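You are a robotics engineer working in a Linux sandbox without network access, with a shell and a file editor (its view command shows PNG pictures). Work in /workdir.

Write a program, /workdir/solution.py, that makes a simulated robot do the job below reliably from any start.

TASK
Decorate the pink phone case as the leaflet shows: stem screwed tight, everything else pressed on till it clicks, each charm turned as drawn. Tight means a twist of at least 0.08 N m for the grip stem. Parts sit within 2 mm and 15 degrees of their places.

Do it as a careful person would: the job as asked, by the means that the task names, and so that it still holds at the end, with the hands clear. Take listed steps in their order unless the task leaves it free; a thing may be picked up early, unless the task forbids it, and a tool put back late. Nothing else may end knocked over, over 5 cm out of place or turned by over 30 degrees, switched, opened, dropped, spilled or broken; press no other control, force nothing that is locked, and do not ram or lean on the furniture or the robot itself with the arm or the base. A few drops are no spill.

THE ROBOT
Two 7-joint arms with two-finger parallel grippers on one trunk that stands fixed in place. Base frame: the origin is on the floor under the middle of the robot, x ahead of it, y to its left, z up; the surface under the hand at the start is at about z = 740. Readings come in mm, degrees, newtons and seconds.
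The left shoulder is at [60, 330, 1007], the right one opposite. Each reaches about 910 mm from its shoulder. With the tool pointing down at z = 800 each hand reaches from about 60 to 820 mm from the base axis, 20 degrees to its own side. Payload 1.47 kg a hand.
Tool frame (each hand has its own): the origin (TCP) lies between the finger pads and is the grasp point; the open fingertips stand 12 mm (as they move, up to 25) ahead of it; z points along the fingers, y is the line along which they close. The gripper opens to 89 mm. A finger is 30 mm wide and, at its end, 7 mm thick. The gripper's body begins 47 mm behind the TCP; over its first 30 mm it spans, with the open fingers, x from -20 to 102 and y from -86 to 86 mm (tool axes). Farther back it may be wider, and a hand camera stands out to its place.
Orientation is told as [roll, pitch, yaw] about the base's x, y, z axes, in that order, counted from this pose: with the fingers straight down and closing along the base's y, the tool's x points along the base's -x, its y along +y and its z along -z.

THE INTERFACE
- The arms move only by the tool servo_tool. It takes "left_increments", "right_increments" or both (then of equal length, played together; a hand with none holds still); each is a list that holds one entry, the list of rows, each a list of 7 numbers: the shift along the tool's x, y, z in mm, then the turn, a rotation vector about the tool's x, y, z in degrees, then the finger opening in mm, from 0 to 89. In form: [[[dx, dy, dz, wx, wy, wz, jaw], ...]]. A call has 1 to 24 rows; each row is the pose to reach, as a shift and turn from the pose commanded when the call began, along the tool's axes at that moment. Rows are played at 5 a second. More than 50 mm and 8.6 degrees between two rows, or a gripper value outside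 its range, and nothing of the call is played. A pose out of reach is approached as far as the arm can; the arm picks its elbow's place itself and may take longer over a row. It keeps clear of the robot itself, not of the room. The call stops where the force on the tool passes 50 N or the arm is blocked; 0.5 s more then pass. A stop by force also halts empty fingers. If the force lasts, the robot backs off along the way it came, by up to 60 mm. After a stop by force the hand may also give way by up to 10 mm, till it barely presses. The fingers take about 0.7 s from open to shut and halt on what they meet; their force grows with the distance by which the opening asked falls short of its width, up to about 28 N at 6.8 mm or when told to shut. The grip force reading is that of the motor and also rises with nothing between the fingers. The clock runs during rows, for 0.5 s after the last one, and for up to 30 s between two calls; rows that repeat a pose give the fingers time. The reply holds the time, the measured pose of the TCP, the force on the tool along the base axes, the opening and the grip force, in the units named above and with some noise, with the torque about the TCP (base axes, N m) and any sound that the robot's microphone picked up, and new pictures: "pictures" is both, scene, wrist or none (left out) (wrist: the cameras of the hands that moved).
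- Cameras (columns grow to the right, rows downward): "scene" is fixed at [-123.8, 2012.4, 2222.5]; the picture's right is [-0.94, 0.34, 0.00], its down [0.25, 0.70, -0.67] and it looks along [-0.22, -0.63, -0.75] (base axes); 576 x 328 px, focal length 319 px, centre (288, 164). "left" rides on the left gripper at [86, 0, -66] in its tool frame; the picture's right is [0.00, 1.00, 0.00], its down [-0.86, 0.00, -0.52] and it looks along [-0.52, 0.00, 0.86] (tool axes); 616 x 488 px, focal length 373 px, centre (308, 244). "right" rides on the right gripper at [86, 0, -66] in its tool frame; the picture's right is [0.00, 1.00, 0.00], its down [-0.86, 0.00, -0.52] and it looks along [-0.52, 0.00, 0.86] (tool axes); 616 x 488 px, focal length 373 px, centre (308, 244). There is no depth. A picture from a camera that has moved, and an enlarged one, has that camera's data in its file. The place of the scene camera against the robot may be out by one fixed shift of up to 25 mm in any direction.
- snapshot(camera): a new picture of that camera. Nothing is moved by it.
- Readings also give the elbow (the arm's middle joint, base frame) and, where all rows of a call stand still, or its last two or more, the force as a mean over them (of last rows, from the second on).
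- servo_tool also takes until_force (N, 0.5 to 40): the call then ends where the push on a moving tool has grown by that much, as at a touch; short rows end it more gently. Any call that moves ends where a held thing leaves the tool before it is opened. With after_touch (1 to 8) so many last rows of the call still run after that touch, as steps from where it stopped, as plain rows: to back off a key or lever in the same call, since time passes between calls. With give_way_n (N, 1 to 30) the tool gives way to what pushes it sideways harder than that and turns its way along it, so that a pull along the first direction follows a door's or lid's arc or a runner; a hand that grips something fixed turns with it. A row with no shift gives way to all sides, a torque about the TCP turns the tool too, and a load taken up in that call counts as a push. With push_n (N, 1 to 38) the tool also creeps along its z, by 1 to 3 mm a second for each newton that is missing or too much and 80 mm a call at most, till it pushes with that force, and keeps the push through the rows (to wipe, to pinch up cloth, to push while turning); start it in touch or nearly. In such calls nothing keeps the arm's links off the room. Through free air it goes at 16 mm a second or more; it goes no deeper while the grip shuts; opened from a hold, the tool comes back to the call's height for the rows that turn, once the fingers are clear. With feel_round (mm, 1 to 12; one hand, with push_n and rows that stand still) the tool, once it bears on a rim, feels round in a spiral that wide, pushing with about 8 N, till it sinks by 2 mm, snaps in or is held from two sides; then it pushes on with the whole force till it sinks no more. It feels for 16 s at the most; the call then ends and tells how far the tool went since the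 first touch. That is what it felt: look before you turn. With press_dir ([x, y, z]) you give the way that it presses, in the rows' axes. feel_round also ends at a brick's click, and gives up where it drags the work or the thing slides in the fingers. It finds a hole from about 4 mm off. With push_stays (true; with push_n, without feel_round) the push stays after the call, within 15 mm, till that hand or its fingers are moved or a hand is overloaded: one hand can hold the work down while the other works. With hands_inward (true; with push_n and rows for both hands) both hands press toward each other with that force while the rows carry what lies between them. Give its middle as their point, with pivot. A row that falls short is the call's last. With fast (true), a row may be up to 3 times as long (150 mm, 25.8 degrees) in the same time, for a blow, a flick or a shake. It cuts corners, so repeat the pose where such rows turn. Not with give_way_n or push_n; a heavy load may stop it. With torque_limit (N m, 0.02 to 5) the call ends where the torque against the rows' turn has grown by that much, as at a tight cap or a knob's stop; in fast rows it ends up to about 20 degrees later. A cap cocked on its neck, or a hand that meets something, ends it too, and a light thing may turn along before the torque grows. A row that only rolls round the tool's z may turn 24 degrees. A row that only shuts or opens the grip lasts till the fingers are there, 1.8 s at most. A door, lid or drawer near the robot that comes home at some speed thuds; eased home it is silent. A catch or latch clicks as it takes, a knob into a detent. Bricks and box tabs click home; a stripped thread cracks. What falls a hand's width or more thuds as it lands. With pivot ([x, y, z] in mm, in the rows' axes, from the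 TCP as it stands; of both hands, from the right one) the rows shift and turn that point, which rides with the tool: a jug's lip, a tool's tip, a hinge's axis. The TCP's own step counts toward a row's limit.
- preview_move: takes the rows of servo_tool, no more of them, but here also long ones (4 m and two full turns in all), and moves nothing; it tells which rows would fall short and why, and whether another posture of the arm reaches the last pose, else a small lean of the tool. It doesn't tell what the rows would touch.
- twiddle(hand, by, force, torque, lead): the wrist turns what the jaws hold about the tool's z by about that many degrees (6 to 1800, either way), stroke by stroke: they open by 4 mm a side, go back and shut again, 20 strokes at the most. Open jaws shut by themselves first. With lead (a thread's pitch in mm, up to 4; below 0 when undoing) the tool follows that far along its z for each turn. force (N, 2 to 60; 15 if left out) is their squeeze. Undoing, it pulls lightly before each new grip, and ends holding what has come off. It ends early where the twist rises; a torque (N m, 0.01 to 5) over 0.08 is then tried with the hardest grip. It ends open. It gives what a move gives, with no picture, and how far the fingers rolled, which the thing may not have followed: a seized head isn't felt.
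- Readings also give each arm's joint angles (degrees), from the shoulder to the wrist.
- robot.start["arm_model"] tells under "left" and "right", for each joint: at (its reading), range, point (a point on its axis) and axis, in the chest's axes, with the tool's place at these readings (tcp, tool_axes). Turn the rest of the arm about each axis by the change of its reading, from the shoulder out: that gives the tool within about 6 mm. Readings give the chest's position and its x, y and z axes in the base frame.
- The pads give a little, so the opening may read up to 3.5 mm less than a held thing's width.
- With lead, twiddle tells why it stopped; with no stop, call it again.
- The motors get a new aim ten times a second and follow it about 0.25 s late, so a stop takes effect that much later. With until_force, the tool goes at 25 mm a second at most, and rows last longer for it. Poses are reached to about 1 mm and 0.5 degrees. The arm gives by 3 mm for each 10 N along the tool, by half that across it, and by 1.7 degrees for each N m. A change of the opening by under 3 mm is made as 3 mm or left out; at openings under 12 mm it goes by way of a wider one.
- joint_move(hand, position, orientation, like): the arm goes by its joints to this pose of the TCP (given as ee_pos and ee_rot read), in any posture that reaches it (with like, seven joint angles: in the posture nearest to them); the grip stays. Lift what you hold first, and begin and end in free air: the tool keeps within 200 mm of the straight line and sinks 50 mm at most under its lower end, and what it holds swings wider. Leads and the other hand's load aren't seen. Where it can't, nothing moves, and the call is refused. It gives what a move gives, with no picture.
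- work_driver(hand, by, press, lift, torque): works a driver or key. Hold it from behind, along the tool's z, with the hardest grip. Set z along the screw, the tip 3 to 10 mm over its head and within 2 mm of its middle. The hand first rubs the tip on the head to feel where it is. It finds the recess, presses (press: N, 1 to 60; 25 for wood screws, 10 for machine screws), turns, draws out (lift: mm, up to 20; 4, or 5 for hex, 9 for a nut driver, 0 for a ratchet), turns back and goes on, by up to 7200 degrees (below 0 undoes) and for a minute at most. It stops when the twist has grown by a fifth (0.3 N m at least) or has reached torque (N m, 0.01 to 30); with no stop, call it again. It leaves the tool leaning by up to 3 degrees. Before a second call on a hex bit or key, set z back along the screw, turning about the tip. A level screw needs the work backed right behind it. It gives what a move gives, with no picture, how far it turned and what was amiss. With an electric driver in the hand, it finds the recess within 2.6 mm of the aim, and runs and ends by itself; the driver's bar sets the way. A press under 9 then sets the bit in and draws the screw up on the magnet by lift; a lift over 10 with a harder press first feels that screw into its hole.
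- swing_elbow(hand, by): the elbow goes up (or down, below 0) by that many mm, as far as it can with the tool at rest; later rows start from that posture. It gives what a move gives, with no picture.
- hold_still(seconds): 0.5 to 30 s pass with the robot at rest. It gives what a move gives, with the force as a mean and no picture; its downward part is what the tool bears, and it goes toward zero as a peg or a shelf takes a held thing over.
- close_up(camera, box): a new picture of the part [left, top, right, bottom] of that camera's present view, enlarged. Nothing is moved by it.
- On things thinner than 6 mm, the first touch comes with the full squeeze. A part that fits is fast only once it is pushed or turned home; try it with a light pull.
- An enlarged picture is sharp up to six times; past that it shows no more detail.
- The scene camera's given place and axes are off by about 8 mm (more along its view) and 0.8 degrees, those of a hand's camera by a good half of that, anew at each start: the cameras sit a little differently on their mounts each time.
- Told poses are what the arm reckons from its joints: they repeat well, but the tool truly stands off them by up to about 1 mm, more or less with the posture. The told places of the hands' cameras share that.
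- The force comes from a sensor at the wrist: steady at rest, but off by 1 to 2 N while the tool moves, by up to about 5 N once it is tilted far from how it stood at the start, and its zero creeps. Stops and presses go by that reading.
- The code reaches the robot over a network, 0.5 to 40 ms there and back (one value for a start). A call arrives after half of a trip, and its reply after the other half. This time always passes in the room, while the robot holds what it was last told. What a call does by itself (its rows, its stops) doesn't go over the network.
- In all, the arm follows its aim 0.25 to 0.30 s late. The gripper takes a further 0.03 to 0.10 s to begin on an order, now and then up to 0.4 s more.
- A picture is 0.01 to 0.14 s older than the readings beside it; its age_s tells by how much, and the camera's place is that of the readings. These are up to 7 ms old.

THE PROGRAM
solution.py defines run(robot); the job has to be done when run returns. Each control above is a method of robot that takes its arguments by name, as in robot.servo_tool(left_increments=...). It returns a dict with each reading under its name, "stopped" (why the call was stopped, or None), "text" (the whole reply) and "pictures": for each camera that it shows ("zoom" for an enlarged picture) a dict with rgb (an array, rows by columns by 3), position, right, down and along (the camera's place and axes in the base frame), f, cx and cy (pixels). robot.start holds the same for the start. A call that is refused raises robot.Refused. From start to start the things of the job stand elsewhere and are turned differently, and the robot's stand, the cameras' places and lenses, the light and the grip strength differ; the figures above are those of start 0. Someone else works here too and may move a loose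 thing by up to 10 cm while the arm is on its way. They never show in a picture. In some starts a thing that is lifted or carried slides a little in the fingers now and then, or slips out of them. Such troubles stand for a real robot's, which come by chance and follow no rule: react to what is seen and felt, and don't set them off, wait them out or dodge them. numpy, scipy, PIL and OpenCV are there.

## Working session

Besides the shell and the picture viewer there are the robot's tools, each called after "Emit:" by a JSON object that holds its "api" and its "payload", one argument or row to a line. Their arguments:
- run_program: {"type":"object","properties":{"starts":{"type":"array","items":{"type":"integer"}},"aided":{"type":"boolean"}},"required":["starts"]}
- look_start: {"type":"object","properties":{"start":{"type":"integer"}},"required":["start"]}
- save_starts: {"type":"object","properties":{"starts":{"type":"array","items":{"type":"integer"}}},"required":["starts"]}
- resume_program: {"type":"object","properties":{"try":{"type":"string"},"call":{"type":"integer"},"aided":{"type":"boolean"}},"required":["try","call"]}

Start 0 reads:
t: 0.0
left_ee_pos: [440.4, 143.1, 997.6]
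left_ee_rot: [0.0, 0.0, 0.1]
left_contact_force: [0.0, 0.0, 0.0]
left_wrist_torque: [0.0, 0.0, 0.0]
left_finger_gap: 88.7
left_grip_force: 0.0
left_joint angles: [39.8, -10.1, -12.8, 122.4, -2.4, 67.4, -151.8]
left_elbow: [67.1, 339.0, 1303.9]
right_ee_pos: [410.9, -212.4, 1072.3]
right_ee_rot: [-0.1, 0.0, 0.0]
right_contact_force: [0.0, 0.0, 0.0]
right_wrist_torque: [0.0, 0.0, 0.0]
right_finger_gap: 88.7
right_grip_force: 0.0
right_joint angles: [79.0, -33.5, -45.0, 119.4, -23.1, 86.1, -139.2]
right_elbow: [71.1, -465.1, 1272.1]
chest position: [0.0, 0.0, 1007.1]
chest axes: [[1.0, -0.0002, 0.0], [0.0002, 1.0, 0.0], [0.0, 0.0, 1.0]]
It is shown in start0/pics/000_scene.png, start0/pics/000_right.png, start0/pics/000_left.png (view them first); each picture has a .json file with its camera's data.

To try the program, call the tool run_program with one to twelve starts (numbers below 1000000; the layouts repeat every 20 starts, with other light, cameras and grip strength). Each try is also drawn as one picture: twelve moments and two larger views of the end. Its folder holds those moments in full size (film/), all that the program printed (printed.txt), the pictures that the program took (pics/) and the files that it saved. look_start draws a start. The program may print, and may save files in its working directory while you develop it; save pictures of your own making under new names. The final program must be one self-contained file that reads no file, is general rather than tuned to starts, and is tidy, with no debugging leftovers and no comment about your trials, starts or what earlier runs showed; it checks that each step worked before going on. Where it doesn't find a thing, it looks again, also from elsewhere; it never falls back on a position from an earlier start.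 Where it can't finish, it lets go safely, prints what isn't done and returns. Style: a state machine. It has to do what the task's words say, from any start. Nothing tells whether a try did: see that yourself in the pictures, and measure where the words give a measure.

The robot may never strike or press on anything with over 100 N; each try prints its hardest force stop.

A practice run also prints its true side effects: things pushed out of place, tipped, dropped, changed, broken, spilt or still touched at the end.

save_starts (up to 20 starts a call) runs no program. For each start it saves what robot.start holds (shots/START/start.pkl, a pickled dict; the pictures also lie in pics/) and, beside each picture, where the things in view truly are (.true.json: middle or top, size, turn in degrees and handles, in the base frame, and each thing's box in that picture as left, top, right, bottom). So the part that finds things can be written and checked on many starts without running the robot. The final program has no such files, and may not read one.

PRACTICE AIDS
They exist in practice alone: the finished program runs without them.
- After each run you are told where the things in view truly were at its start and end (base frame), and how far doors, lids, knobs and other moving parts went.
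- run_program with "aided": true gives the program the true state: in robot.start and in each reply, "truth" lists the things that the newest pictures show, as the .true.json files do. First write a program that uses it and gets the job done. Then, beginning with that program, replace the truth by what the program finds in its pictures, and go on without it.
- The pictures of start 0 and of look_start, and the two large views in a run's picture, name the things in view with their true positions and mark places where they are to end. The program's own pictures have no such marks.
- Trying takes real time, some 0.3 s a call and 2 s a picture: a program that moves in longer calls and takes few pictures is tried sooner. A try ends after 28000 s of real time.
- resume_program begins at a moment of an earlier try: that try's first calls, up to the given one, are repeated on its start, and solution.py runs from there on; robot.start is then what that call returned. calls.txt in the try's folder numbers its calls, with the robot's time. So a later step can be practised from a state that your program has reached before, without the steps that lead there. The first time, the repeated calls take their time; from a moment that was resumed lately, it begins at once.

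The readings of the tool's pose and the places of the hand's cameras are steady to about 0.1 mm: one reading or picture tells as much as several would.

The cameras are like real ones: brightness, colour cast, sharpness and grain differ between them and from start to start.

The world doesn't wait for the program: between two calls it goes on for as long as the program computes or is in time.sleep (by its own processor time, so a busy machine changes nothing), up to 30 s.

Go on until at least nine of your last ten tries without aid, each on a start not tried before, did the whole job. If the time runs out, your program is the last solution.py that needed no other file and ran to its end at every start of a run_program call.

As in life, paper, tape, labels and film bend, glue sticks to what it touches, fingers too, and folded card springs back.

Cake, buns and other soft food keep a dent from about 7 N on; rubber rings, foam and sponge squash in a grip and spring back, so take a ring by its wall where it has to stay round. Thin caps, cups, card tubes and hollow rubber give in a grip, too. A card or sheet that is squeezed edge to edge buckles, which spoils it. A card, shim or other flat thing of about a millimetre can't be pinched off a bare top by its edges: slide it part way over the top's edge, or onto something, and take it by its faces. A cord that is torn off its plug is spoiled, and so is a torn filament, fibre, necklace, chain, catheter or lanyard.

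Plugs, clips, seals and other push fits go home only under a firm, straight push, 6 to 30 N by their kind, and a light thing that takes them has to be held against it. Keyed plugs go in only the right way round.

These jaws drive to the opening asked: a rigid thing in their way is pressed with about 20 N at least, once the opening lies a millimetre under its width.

```bash
cd /workdir; ls -laR . | head -50; cat start0/pics/*.json; nproc; python3 -c "import cv2, scipy, numpy; print(cv2.__version__, scipy.__version__, numpy.__version__)"
```

```text
.:
total 16
drwxr-xr-x  4 agent agent 4096 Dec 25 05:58 .
drwxr-xr-x 22 root  root  4096 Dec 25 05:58 ..
drwxr-xr-x  2 agent agent 4096 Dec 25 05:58 pics
drwxr-xr-x  3 agent agent 4096 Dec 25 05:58 start0

./pics:
total 8
drwxr-xr-x 2 agent agent 4096 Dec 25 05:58 .
drwxr-xr-x 4 agent agent 4096 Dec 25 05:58 ..

./start0:
total 12
drwxr-xr-x 3 agent agent 4096 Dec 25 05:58 .
drwxr-xr-x 4 agent agent 4096 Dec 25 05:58 ..
drwxr-xr-x 2 agent agent 4096 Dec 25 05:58 pics

./start0/pics:
total 1032
drwxr-xr-x 2 agent agent   4096 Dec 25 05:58 .
drwxr-xr-x 3 agent agent   4096 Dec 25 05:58 ..
-rw-r--r-- 1 agent agent    190 Jan  1  1970 000_left.json
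-rw-r--r-- 1 agent agent 369391 Jan  1  1970 000_left.png
-rw-r--r-- 1 agent agent    195 Jan  1  1970 000_right.json
-rw-r--r-- 1 agent agent 367288 Jan  1  1970 000_right.png
-rw-r--r-- 1 agent agent    197 Jan  1  1970 000_scene.json
-rw-r--r-- 1 agent agent 292115 Jan  1  1970 000_scene.png
{"position": [354.0, 142.9, 1065.0], "right": [-0.0005, 1.0, 0.0007], "down": [0.8562, 0.0, 0.5166], "along": [0.5166, 0.0009, -0.8562], "f": 372.6, "cx": 308.0, "cy": 244.0, "age_s": 0.112}{"position": [326.5, -213.2, 1139.3], "right": [0.0006, 1.0, -0.0007], "down": [0.8561, -0.0001, 0.5168], "along": [0.5168, -0.001, -0.8561], "f": 372.6, "cx": 308.0, "cy": 244.0, "age_s": 0.103}{"position": [-123.8, 2012.4, 2222.5], "right": [-0.9415, 0.337, 0.0], "down": [0.2513, 0.7021, -0.6663], "along": [-0.2245, -0.6273, -0.7457], "f": 319.2, "cx": 288.0, "cy": 164.0, "age_s": 0.113}2
4.12.0 1.16.1 2.3.5
```

View /workdir/start0/pics/000_scene.png

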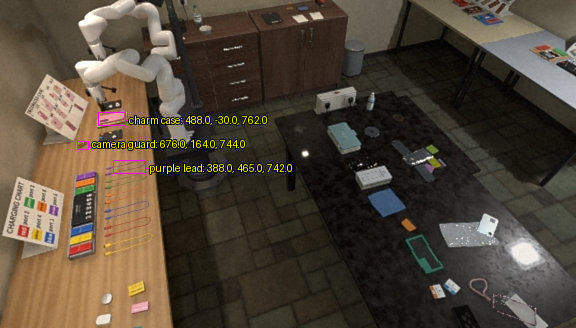

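View /workdir/start0/pics/000_right.png

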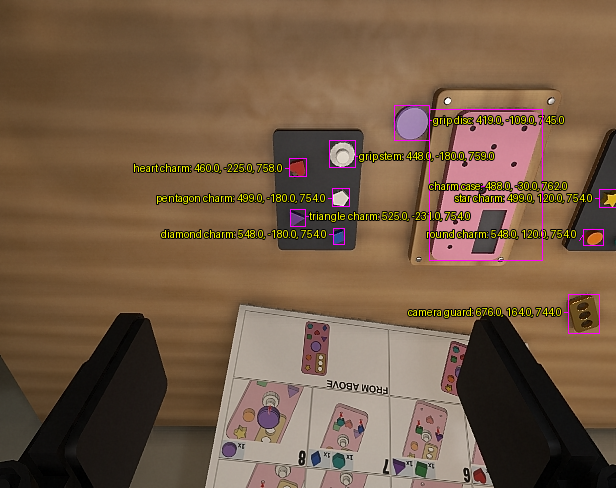

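View /workdir/start0/pics/000_left.png

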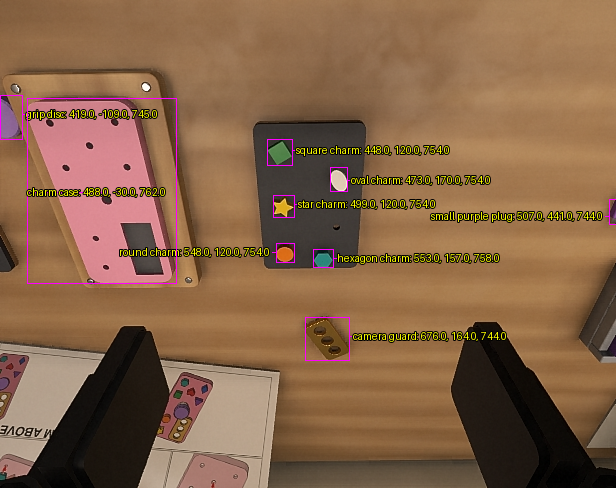

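Emit:
{"api": "save_starts", "payload": {
  "starts": [0,1,2,3,4,5,6,7,8,9,10,11,12,13,14,15,16,17,18,19]
}}

```text
shots/0: start.pkl, pics/000_scene.true.json, pics/000_right.true.json, pics/000_left.true.json
shots/1: start.pkl, pics/000_scene.true.json, pics/000_right.true.json, pics/000_left.true.json
shots/2: start.pkl, pics/000_scene.true.json, pics/000_right.true.json, pics/000_left.true.json
shots/3: start.pkl, pics/000_scene.true.json, pics/000_right.true.json, pics/000_left.true.json
shots/4: start.pkl, pics/000_scene.true.json, pics/000_right.true.json, pics/000_left.true.json
shots/5: start.pkl, pics/000_scene.true.json, pics/000_right.true.json, pics/000_left.true.json
shots/6: start.pkl, pics/000_scene.true.json, pics/000_right.true.json, pics/000_left.true.json
shots/7: start.pkl, pics/000_scene.true.json, pics/000_right.true.json, pics/000_left.true.json
shots/8: start.pkl, pics/000_scene.true.json, pics/000_right.true.json, pics/000_left.true.json
shots/9: start.pkl, pics/000_scene.true.json, pics/000_right.true.json, pics/000_left.true.json
shots/10: start.pkl, pics/000_scene.true.json, pics/000_right.true.json, pics/000_left.true.json
shots/11: start.pkl, pics/000_scene.true.json, pics/000_right.true.json, pics/000_left.true.json
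shots/12: start.pkl, pics/000_scene.true.json, pics/000_right.true.json, pics/000_left.true.json
shots/13: start.pkl, pics/000_scene.true.json, pics/000_right.true.json, pics/000_left.true.json
shots/14: start.pkl, pics/000_scene.true.json, pics/000_right.true.json, pics/000_left.true.json
shots/15: start.pkl, pics/000_scene.true.json, pics/000_right.true.json, pics/000_left.true.json
shots/16: start.pkl, pics/000_scene.true.json, pics/000_right.true.json, pics/000_left.true.json
shots/17: start.pkl, pics/000_scene.true.json, pics/000_right.true.json, pics/000_left.true.json
shots/18: start.pkl, pics/000_scene.true.json, pics/000_right.true.json, pics/000_left.true.json
shots/19: start.pkl, pics/000_scene.true.json, pics/000_right.true.json, pics/000_left.true.json
```

Emit:
{"api": "look_start", "payload": {
  "start": 1
}}

```text
t: 0.0
left_ee_pos: [420.9, 192.3, 1063.9]
left_ee_rot: [0.0, 0.0, -0.1]
left_contact_force: [0.0, 0.0, 0.0]
left_wrist_torque: [0.0, 0.0, 0.0]
left_finger_gap: 88.8
left_grip_force: 0.0
left_joint angles: [38.5, -18.8, -14.8, 119.3, -4.8, 78.9, -154.7]
left_elbow: [31.9, 369.1, 1301.0]
right_ee_pos: [364.3, -144.6, 1088.9]
right_ee_rot: [0.0, 0.0, 0.0]
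right_contact_force: [0.0, 0.0, 0.0]
right_wrist_torque: [0.0, 0.0, 0.0]
right_finger_gap: 88.8
right_grip_force: 0.1
right_joint angles: [58.8, -25.6, -21.2, 119.6, -9.0, 84.5, -139.5]
right_elbow: [33.1, -411.0, 1292.1]
chest position: [0.1, -0.1, 1006.9]
chest axes: [[1.0, -0.0002, 0.0], [0.0002, 1.0, 0.0], [0.0, 0.0, 1.0]]
pictures: runs/002_start1/pics/000_scene.png, runs/002_start1/pics/000_right.png, runs/002_start1/pics/000_left.png
```

```bash
cd /workdir; ls shots/0 shots/0/pics; cat shots/0/pics/000_left.true.json; echo; cat shots/0/pics/000_right.true.json; echo; cat shots/0/pics/000_scene.true.json; python3 -c "
import pickle
s=pickle.load(open('shots/0/start.pkl','rb'))
for k,v in s.items():
    if k=='pictures':
        for c,p in v.items(): print(c,{a:(b if a!='rgb' else b.shape) for a,b in p.items()})
    else: print(k,':',v)
"
```

```text
shots/0:
pics
start.pkl

shots/0/pics:
000_left.json
000_left.png
000_left.true.json
000_right.json
000_right.png
000_right.true.json
000_scene.json
000_scene.png
000_scene.true.json
{"time_s": 0.0, "things": [{"name": "star charm", "centre": [499.0, 120.0, 754.0], "size": [20.0, 19.0, 12.0], "yaw": -70.0, "tilt": 0, "foot_top_z": [748.0, 760.0], "box": [273, 195, 294, 217]}, {"name": "round charm", "centre": [548.0, 120.0, 754.0], "size": [17.0, 17.0, 12.0], "yaw": -90.0, "tilt": 0, "foot_top_z": [748.0, 760.0], "box": [276, 243, 294, 262]}, {"name": "triangle charm", "centre": [525.0, -231.0, 754.0], "size": [18.0, 16.0, 12.0], "yaw": -115.0, "tilt": 0, "foot_top_z": [748.0, 760.0]}, {"name": "square charm", "centre": [448.0, 120.0, 754.0], "size": [15.0, 15.0, 12.0], "yaw": -60.0, "tilt": 0, "foot_top_z": [748.0, 760.0], "box": [267, 139, 292, 165]}, {"name": "heart charm", "centre": [460.0, -225.0, 758.0], "size":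 [18.0, 17.0, 12.0], "yaw": -121.0, "tilt": 4, "foot_top_z": [752.0, 764.0]}, {"name": "diamond charm", "centre": [548.0, -180.0, 754.0], "size": [15.0, 21.0, 12.0], "yaw": -120.0, "tilt": 0, "foot_top_z": [748.0, 760.0]}, {"name": "hexagon charm", "centre": [553.0, 157.0, 758.0], "size": [18.0, 16.0, 12.0], "yaw": -30.0, "tilt": 0, "foot_top_z": [752.0, 764.0], "box": [313, 249, 333, 267]}, {"name": "camera guard", "centre": [676.0, 164.0, 744.0], "size": [31.0, 61.0, 9.0], "yaw": -61.0, "tilt": 0, "foot_top_z": [740.0, 749.0], "box": [305, 317, 349, 360]}, {"name": "grip stem", "centre": [448.0, -180.0, 759.0], "size": [26.0, 26.0, 22.0], "yaw": -90.0, "tilt": 0, "foot_top_z": [748.0, 770.0]}, {"name": "grip disc", "centre": [419.0, -109.0, 745.0], "size": [34.0, 34.0, 10.0], "yaw": -169.0, "tilt": 0, "foot_top_z": [740.0, 749.0], "box": [0, 95, 22, 139]}, {"name": "oval charm", "centre": [473.0, 170.0, 754.0], "size": [13.0, 21.0, 12.0], "yaw": -65.0, "tilt": 0, "foot_top_z": [748.0, 760.0], "box": [330, 167, 347, 191]}, {"name": "charm case", "centre": [488.0, -30.0, 762.0], "size": [81.0, 169.0, 13.0], "yaw": -90.0, "tilt": 0, "foot_top_z": [756.0, 769.0], "box": [27, 98, 176, 283]}, {"name": "pentagon charm", "centre": [499.0, -180.0, 754.0], "size": [18.0, 18.0, 12.0], "yaw": -65.0, "tilt": 0, "foot_top_z": [748.0, 760.0]}, {"name": "small purple plug", "centre": [507.0, 441.0, 744.0], "size": [13.0, 8.0, 40.0], "yaw": -90.0, "tilt": 90, "foot_top_z": [740.0, 748.0], "box": [609, 199, 616, 224]}, {"name": "purple lead", "centre": [388.0, 465.0, 742.0], "corners": [[489.0, 441.0, 744.0], [489.0, 489.0, 744.0], [309.0, 483.0, 742.0], [304.0, 448.0, 742.0]], "top_z": 744.0}]}
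{"time_s": 0.0, "things": [{"name": "star charm", "centre": [499.0, 120.0, 754.0], "size": [20.0, 19.0, 12.0], "yaw": -70.0, "tilt": 0, "foot_top_z": [748.0, 760.0], "box": [599, 189, 616, 207]}, {"name": "round charm", "centre": [548.0, 120.0, 754.0], "size": [17.0, 17.0, 12.0], "yaw": -90.0, "tilt": 0, "foot_top_z": [748.0, 760.0], "box": [583, 229, 603, 245]}, {"name": "triangle charm", "centre": [525.0, -231.0, 754.0], "size": [18.0, 16.0, 12.0], "yaw": -115.0, "tilt": 0, "foot_top_z": [748.0, 760.0], "box": [290, 209, 305, 226]}, {"name": "square charm", "centre": [448.0, 120.0, 754.0], "size": [15.0, 15.0, 12.0], "yaw": -60.0, "tilt": 0, "foot_top_z": [748.0, 760.0]}, {"name": "heart charm", "centre": [460.0, -225.0, 758.0], "size": [18.0, 17.0, 12.0], "yaw": -121.0, "tilt": 4, "foot_top_z": [752.0, 764.0], "box": [289, 158, 306, 176]}, {"name": "diamond charm", "centre": [548.0, -180.0, 754.0], "size": [15.0, 21.0, 12.0], "yaw": -120.0, "tilt": 0, "foot_top_z": [748.0, 760.0], "box": [333, 228, 344, 244]}, {"name": "hexagon charm", "centre": [553.0, 157.0, 758.0], "size": [18.0, 16.0, 12.0], "yaw": -30.0, "tilt": 0, "foot_top_z": [752.0, 764.0]}, {"name": "camera guard", "centre": [676.0, 164.0, 744.0], "size": [31.0, 61.0, 9.0], "yaw": -61.0, "tilt": 0, "foot_top_z": [740.0, 749.0], "box": [568, 294, 599, 333]}, {"name": "grip stem", "centre": [448.0, -180.0, 759.0], "size": [26.0, 26.0, 22.0], "yaw": -90.0, "tilt": 0, "foot_top_z": [748.0, 770.0], "box": [329, 140, 355, 167]}, {"name": "grip disc", "centre": [419.0, -109.0, 745.0], "size": [34.0, 34.0, 10.0], "yaw": -169.0, "tilt": 0, "foot_top_z": [740.0, 749.0], "box": [394, 105, 429, 140]}, {"name": "oval charm", "centre": [473.0, 170.0, 754.0], "size": [13.0, 21.0, 12.0], "yaw": -65.0, "tilt": 0, "foot_top_z":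 [748.0, 760.0]}, {"name": "charm case", "centre": [488.0, -30.0, 762.0], "size": [81.0, 169.0, 13.0], "yaw": -90.0, "tilt": 0, "foot_top_z": [756.0, 769.0], "box": [429, 109, 542, 260]}, {"name": "pentagon charm", "centre": [499.0, -180.0, 754.0], "size": [18.0, 18.0, 12.0], "yaw": -65.0, "tilt": 0, "foot_top_z": [748.0, 760.0], "box": [332, 188, 349, 206]}, {"name": "small purple plug", "centre": [507.0, 441.0, 744.0], "size": [13.0, 8.0, 40.0], "yaw": -90.0, "tilt": 90, "foot_top_z": [740.0, 748.0]}, {"name": "purple lead", "centre": [388.0, 465.0, 742.0], "corners": [[489.0, 441.0, 744.0], [489.0, 489.0, 744.0], [309.0, 483.0, 742.0], [304.0, 448.0, 742.0]], "top_z": 744.0}]}
{"time_s": 0.0, "things": [{"name": "star charm", "centre": [499.0, 120.0, 754.0], "size": [20.0, 19.0, 12.0], "yaw": -70.0, "tilt": 0, "foot_top_z": [748.0, 760.0]}, {"name": "round charm", "centre": [548.0, 120.0, 754.0], "size": [17.0, 17.0, 12.0], "yaw": -90.0, "tilt": 0, "foot_top_z": [748.0, 760.0]}, {"name": "triangle charm", "centre": [525.0, -231.0, 754.0], "size": [18.0, 16.0, 12.0], "yaw": -115.0, "tilt": 0, "foot_top_z": [748.0, 760.0]}, {"name": "square charm", "centre": [448.0, 120.0, 754.0], "size": [15.0, 15.0, 12.0], "yaw": -60.0, "tilt": 0, "foot_top_z": [748.0, 760.0]}, {"name": "heart charm", "centre": [460.0, -225.0, 758.0], "size": [18.0, 17.0, 12.0], "yaw": -121.0, "tilt": 4, "foot_top_z": [752.0, 764.0]}, {"name": "diamond charm", "centre": [548.0, -180.0, 754.0], "size": [15.0, 21.0, 12.0], "yaw": -120.0, "tilt": 0, "foot_top_z": [748.0, 760.0]}, {"name": "hexagon charm", "centre": [553.0, 157.0, 758.0], "size": [18.0, 16.0, 12.0], "yaw": -30.0, "tilt": 0, "foot_top_z": [752.0, 764.0]}, {"name": "camera guard", "centre": [676.0, 164.0, 744.0], "size": [31.0, 61.0, 9.0],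 "yaw": -61.0, "tilt": 0, "foot_top_z": [740.0, 749.0], "box": [77, 141, 88, 149]}, {"name": "grip stem", "centre": [448.0, -180.0, 759.0], "size": [26.0, 26.0, 22.0], "yaw": -90.0, "tilt": 0, "foot_top_z": [748.0, 770.0]}, {"name": "grip disc", "centre": [419.0, -109.0, 745.0], "size": [34.0, 34.0, 10.0], "yaw": -169.0, "tilt": 0, "foot_top_z": [740.0, 749.0]}, {"name": "oval charm", "centre": [473.0, 170.0, 754.0], "size": [13.0, 21.0, 12.0], "yaw": -65.0, "tilt": 0, "foot_top_z": [748.0, 760.0]}, {"name": "charm case", "centre": [488.0, -30.0, 762.0], "size": [81.0, 169.0, 13.0], "yaw": -90.0, "tilt": 0, "foot_top_z": [756.0, 769.0], "box": [98, 112, 125, 125]}, {"name": "pentagon charm", "centre": [499.0, -180.0, 754.0], "size": [18.0, 18.0, 12.0], "yaw": -65.0, "tilt": 0, "foot_top_z": [748.0, 760.0]}, {"name": "small purple plug", "centre": [507.0, 441.0, 744.0], "size": [13.0, 8.0, 40.0], "yaw": -90.0, "tilt": 90, "foot_top_z": [740.0, 748.0]}, {"name": "purple lead", "centre": [388.0, 465.0, 742.0], "corners": [[489.0, 441.0, 744.0], [489.0, 489.0, 744.0], [309.0, 483.0, 742.0], [304.0, 448.0, 742.0]], "top_z": 744.0, "box": [113, 160, 145, 173]}]}stopped : None
text : t: 0.0
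left_ee_pos: [440.4, 143.1, 997.6]
left_ee_rot: [0.0, 0.0, 0.1]
left_contact_force: [0.0, 0.0, 0.0]
left_wrist_torque: [0.0, 0.0, 0.0]
left_finger_gap: 88.7
left_grip_force: 0.0
left_joint angles: [39.8, -10.1, -12.8, 122.4, -2.4, 67.4, -151.8]
left_elbow: [67.1, 339.0, 1303.9]
right_ee_pos: [410.9, -212.4, 1072.3]
right_ee_rot: [-0.1, 0.0, 0.0]
right_contact_force: [0.0, 0.0, 0.0]
right_wrist_torque: [0.0, 0.0, 0.0]
right_finger_gap: 88.7
right_grip_force: 0.0
right_joint angles: [79.0, -33.5, -45.0, 119.4, -23.1, 86.1, -139.2]
right_elbow: [71.1, -465.1, 1272.1]
chest position: [0.0, 0.0, 1007.1]
chest axes: [[1.0, -0.0002, 0.0], [0.0002, 1.0, 0.0], [0.0, 0.0, 1.0]]
t : 0.0
left_ee_pos : [440.4, 143.1, 997.6]
left_ee_rot : [0.0, 0.0, 0.1]
left_contact_force : [0.0, 0.0, 0.0]
left_wrist_torque : [0.0, 0.0, 0.0]
left_finger_gap : 88.7
left_grip_force : 0.0
left_joint angles : [39.8, -10.1, -12.8, 122.4, -2.4, 67.4, -151.8]
left_elbow : [67.1, 339.0, 1303.9]
right_ee_pos : [410.9, -212.4, 1072.3]
right_ee_rot : [-0.1, 0.0, 0.0]
right_contact_force : [0.0, 0.0, 0.0]
right_wrist_torque : [0.0, 0.0, 0.0]
right_finger_gap : 88.7
right_grip_force : 0.0
right_joint angles : [79.0, -33.5, -45.0, 119.4, -23.1, 86.1, -139.2]
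right_elbow : [71.1, -465.1, 1272.1]
chest position : [0.0, 0.0, 1007.1]
chest axes : [[1.0, -0.0002, 0.0], [0.0002, 1.0, 0.0], [0.0, 0.0, 1.0]]
scene {'position': array([-123.8, 2012.4, 2222.5]), 'right': array([-0.9415,  0.337 ,  0.    ]), 'down': array([ 0.2513,  0.7021, -0.6663]), 'along': array([-0.2245, -0.6273, -0.7457]), 'f': 319.2, 'cx': 288.0, 'cy': 164.0, 'age_s': 0.113, 'rgb': (328, 576, 3)}
right {'position': array([ 326.5, -213.2, 1139.3]), 'right': array([ 6.e-04,  1.e+00, -7.e-04]), 'down': array([ 8.561e-01, -1.000e-04,  5.168e-01]), 'along': array([ 0.5168, -0.001 , -0.8561]), 'f': 372.6, 'cx': 308.0, 'cy': 244.0, 'age_s': 0.103, 'rgb': (488, 616, 3)}
left {'position': array([ 354. ,  142.9, 1065. ]), 'right': array([-5.e-04,  1.e+00,  7.e-04]), 'down': array([0.8562, 0.    , 0.5166]), 'along': array([ 0.5166,  0.0009, -0.8562]), 'f': 372.6, 'cx': 308.0, 'cy': 244.0, 'age_s': 0.112, 'rgb': (488, 616, 3)}
arm_model : {'left': {'at': [39.85, -10.07, -12.83, 122.41, -2.39, 67.44, -151.79], 'range': [[-175.0, 175.0], [-116.0, 118.0], [-175.0, 175.0], [-3.0, 181.0], [-175.0, 175.0], [-95.0, 178.0], [-175.0, 175.0]], 'point': [[60.0, 330.0, 0.0], [60.0, 330.0, 0.0], [20.7, 362.8, 288.5], [66.8, 339.5, 297.4], [373.5, 179.2, 237.5], [373.5, 179.2, 237.5], [440.5, 143.4, 140.4]], 'axis': [[0.0, 0.0, -1.0], [0.6408, 0.7677, 0.0], [0.1342, -0.112, -0.9846], [0.4569, 0.8887, -0.0388], [-0.8143, 0.4354, 0.3839], [0.4714, 0.8819, -0.0004], [0.0004, 0.0002, 1.0]], 'slides': [False, False, False, False, False, False, False], 'tcp': [440.4, 143.3, -9.4], 'tool_axes': [[-1.0, -0.0015, 0.0004], [-0.0015, 1.0, -0.0002], [-0.0004, -0.0002, -1.0]]}, 'right': {'at': [78.99, -33.46, -45.01, 119.38, -23.09, 86.07, -139.16], 'range': [[-175.0, 175.0], [-116.0, 118.0], [-175.0,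 175.0], [-3.0, 181.0], [-175.0, 175.0], [-95.0, 178.0], [-175.0, 175.0]], 'point': [[60.0, -330.0, 0.0], [60.0, -330.0, 0.0], [29.2, -488.6, 244.4], [71.5, -465.3, 264.9], [353.6, -261.5, 312.2], [353.6, -261.5, 312.2], [411.1, -211.9, 215.1]], 'axis': [[0.0, 0.0, 1.0], [-0.9816, 0.1909, 0.0], [-0.1053, -0.5412, 0.8343], [-0.5814, 0.7141, 0.3899], [0.7547, 0.6524, -0.0697], [-0.6541, 0.7564, -0.0014], [0.0001, -0.0017, -1.0]], 'slides': [False, False, False, False, False, False, False], 'tcp': [411.1, -212.2, 65.3], 'tool_axes': [[-1.0, -0.0001, -0.0001], [-0.0001, 1.0, -0.0017], [0.0001, -0.0017, -1.0]]}}
```

```bash
cd /workdir; mkdir -p tmp; cat > tmp/mont.py <<'E'
import pickle,cv2,numpy as np
for g in range(4):
    rows=[]
    for s in range(g*5,g*5+5):
        d=pickle.load(open(f'shots/{s}/start.pkl','rb'))
        P=d['pictures']
        sc=cv2.resize(P['scene']['rgb'],(857,488))
        im=np.hstack([P['right']['rgb'],P['left']['rgb'],sc]).copy()
        cv2.putText(im,str(s),(10,30),0,1,(255,255,0),2)
        rows.append(im)
    cv2.imwrite(f'tmp/m{g}.png',cv2.resize(np.vstack(rows)[:,:,::-1],None,fx=0.8,fy=0.8,interpolation=cv2.INTER_AREA))
E
python3 tmp/mont.py
```

```text
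(no output)
```

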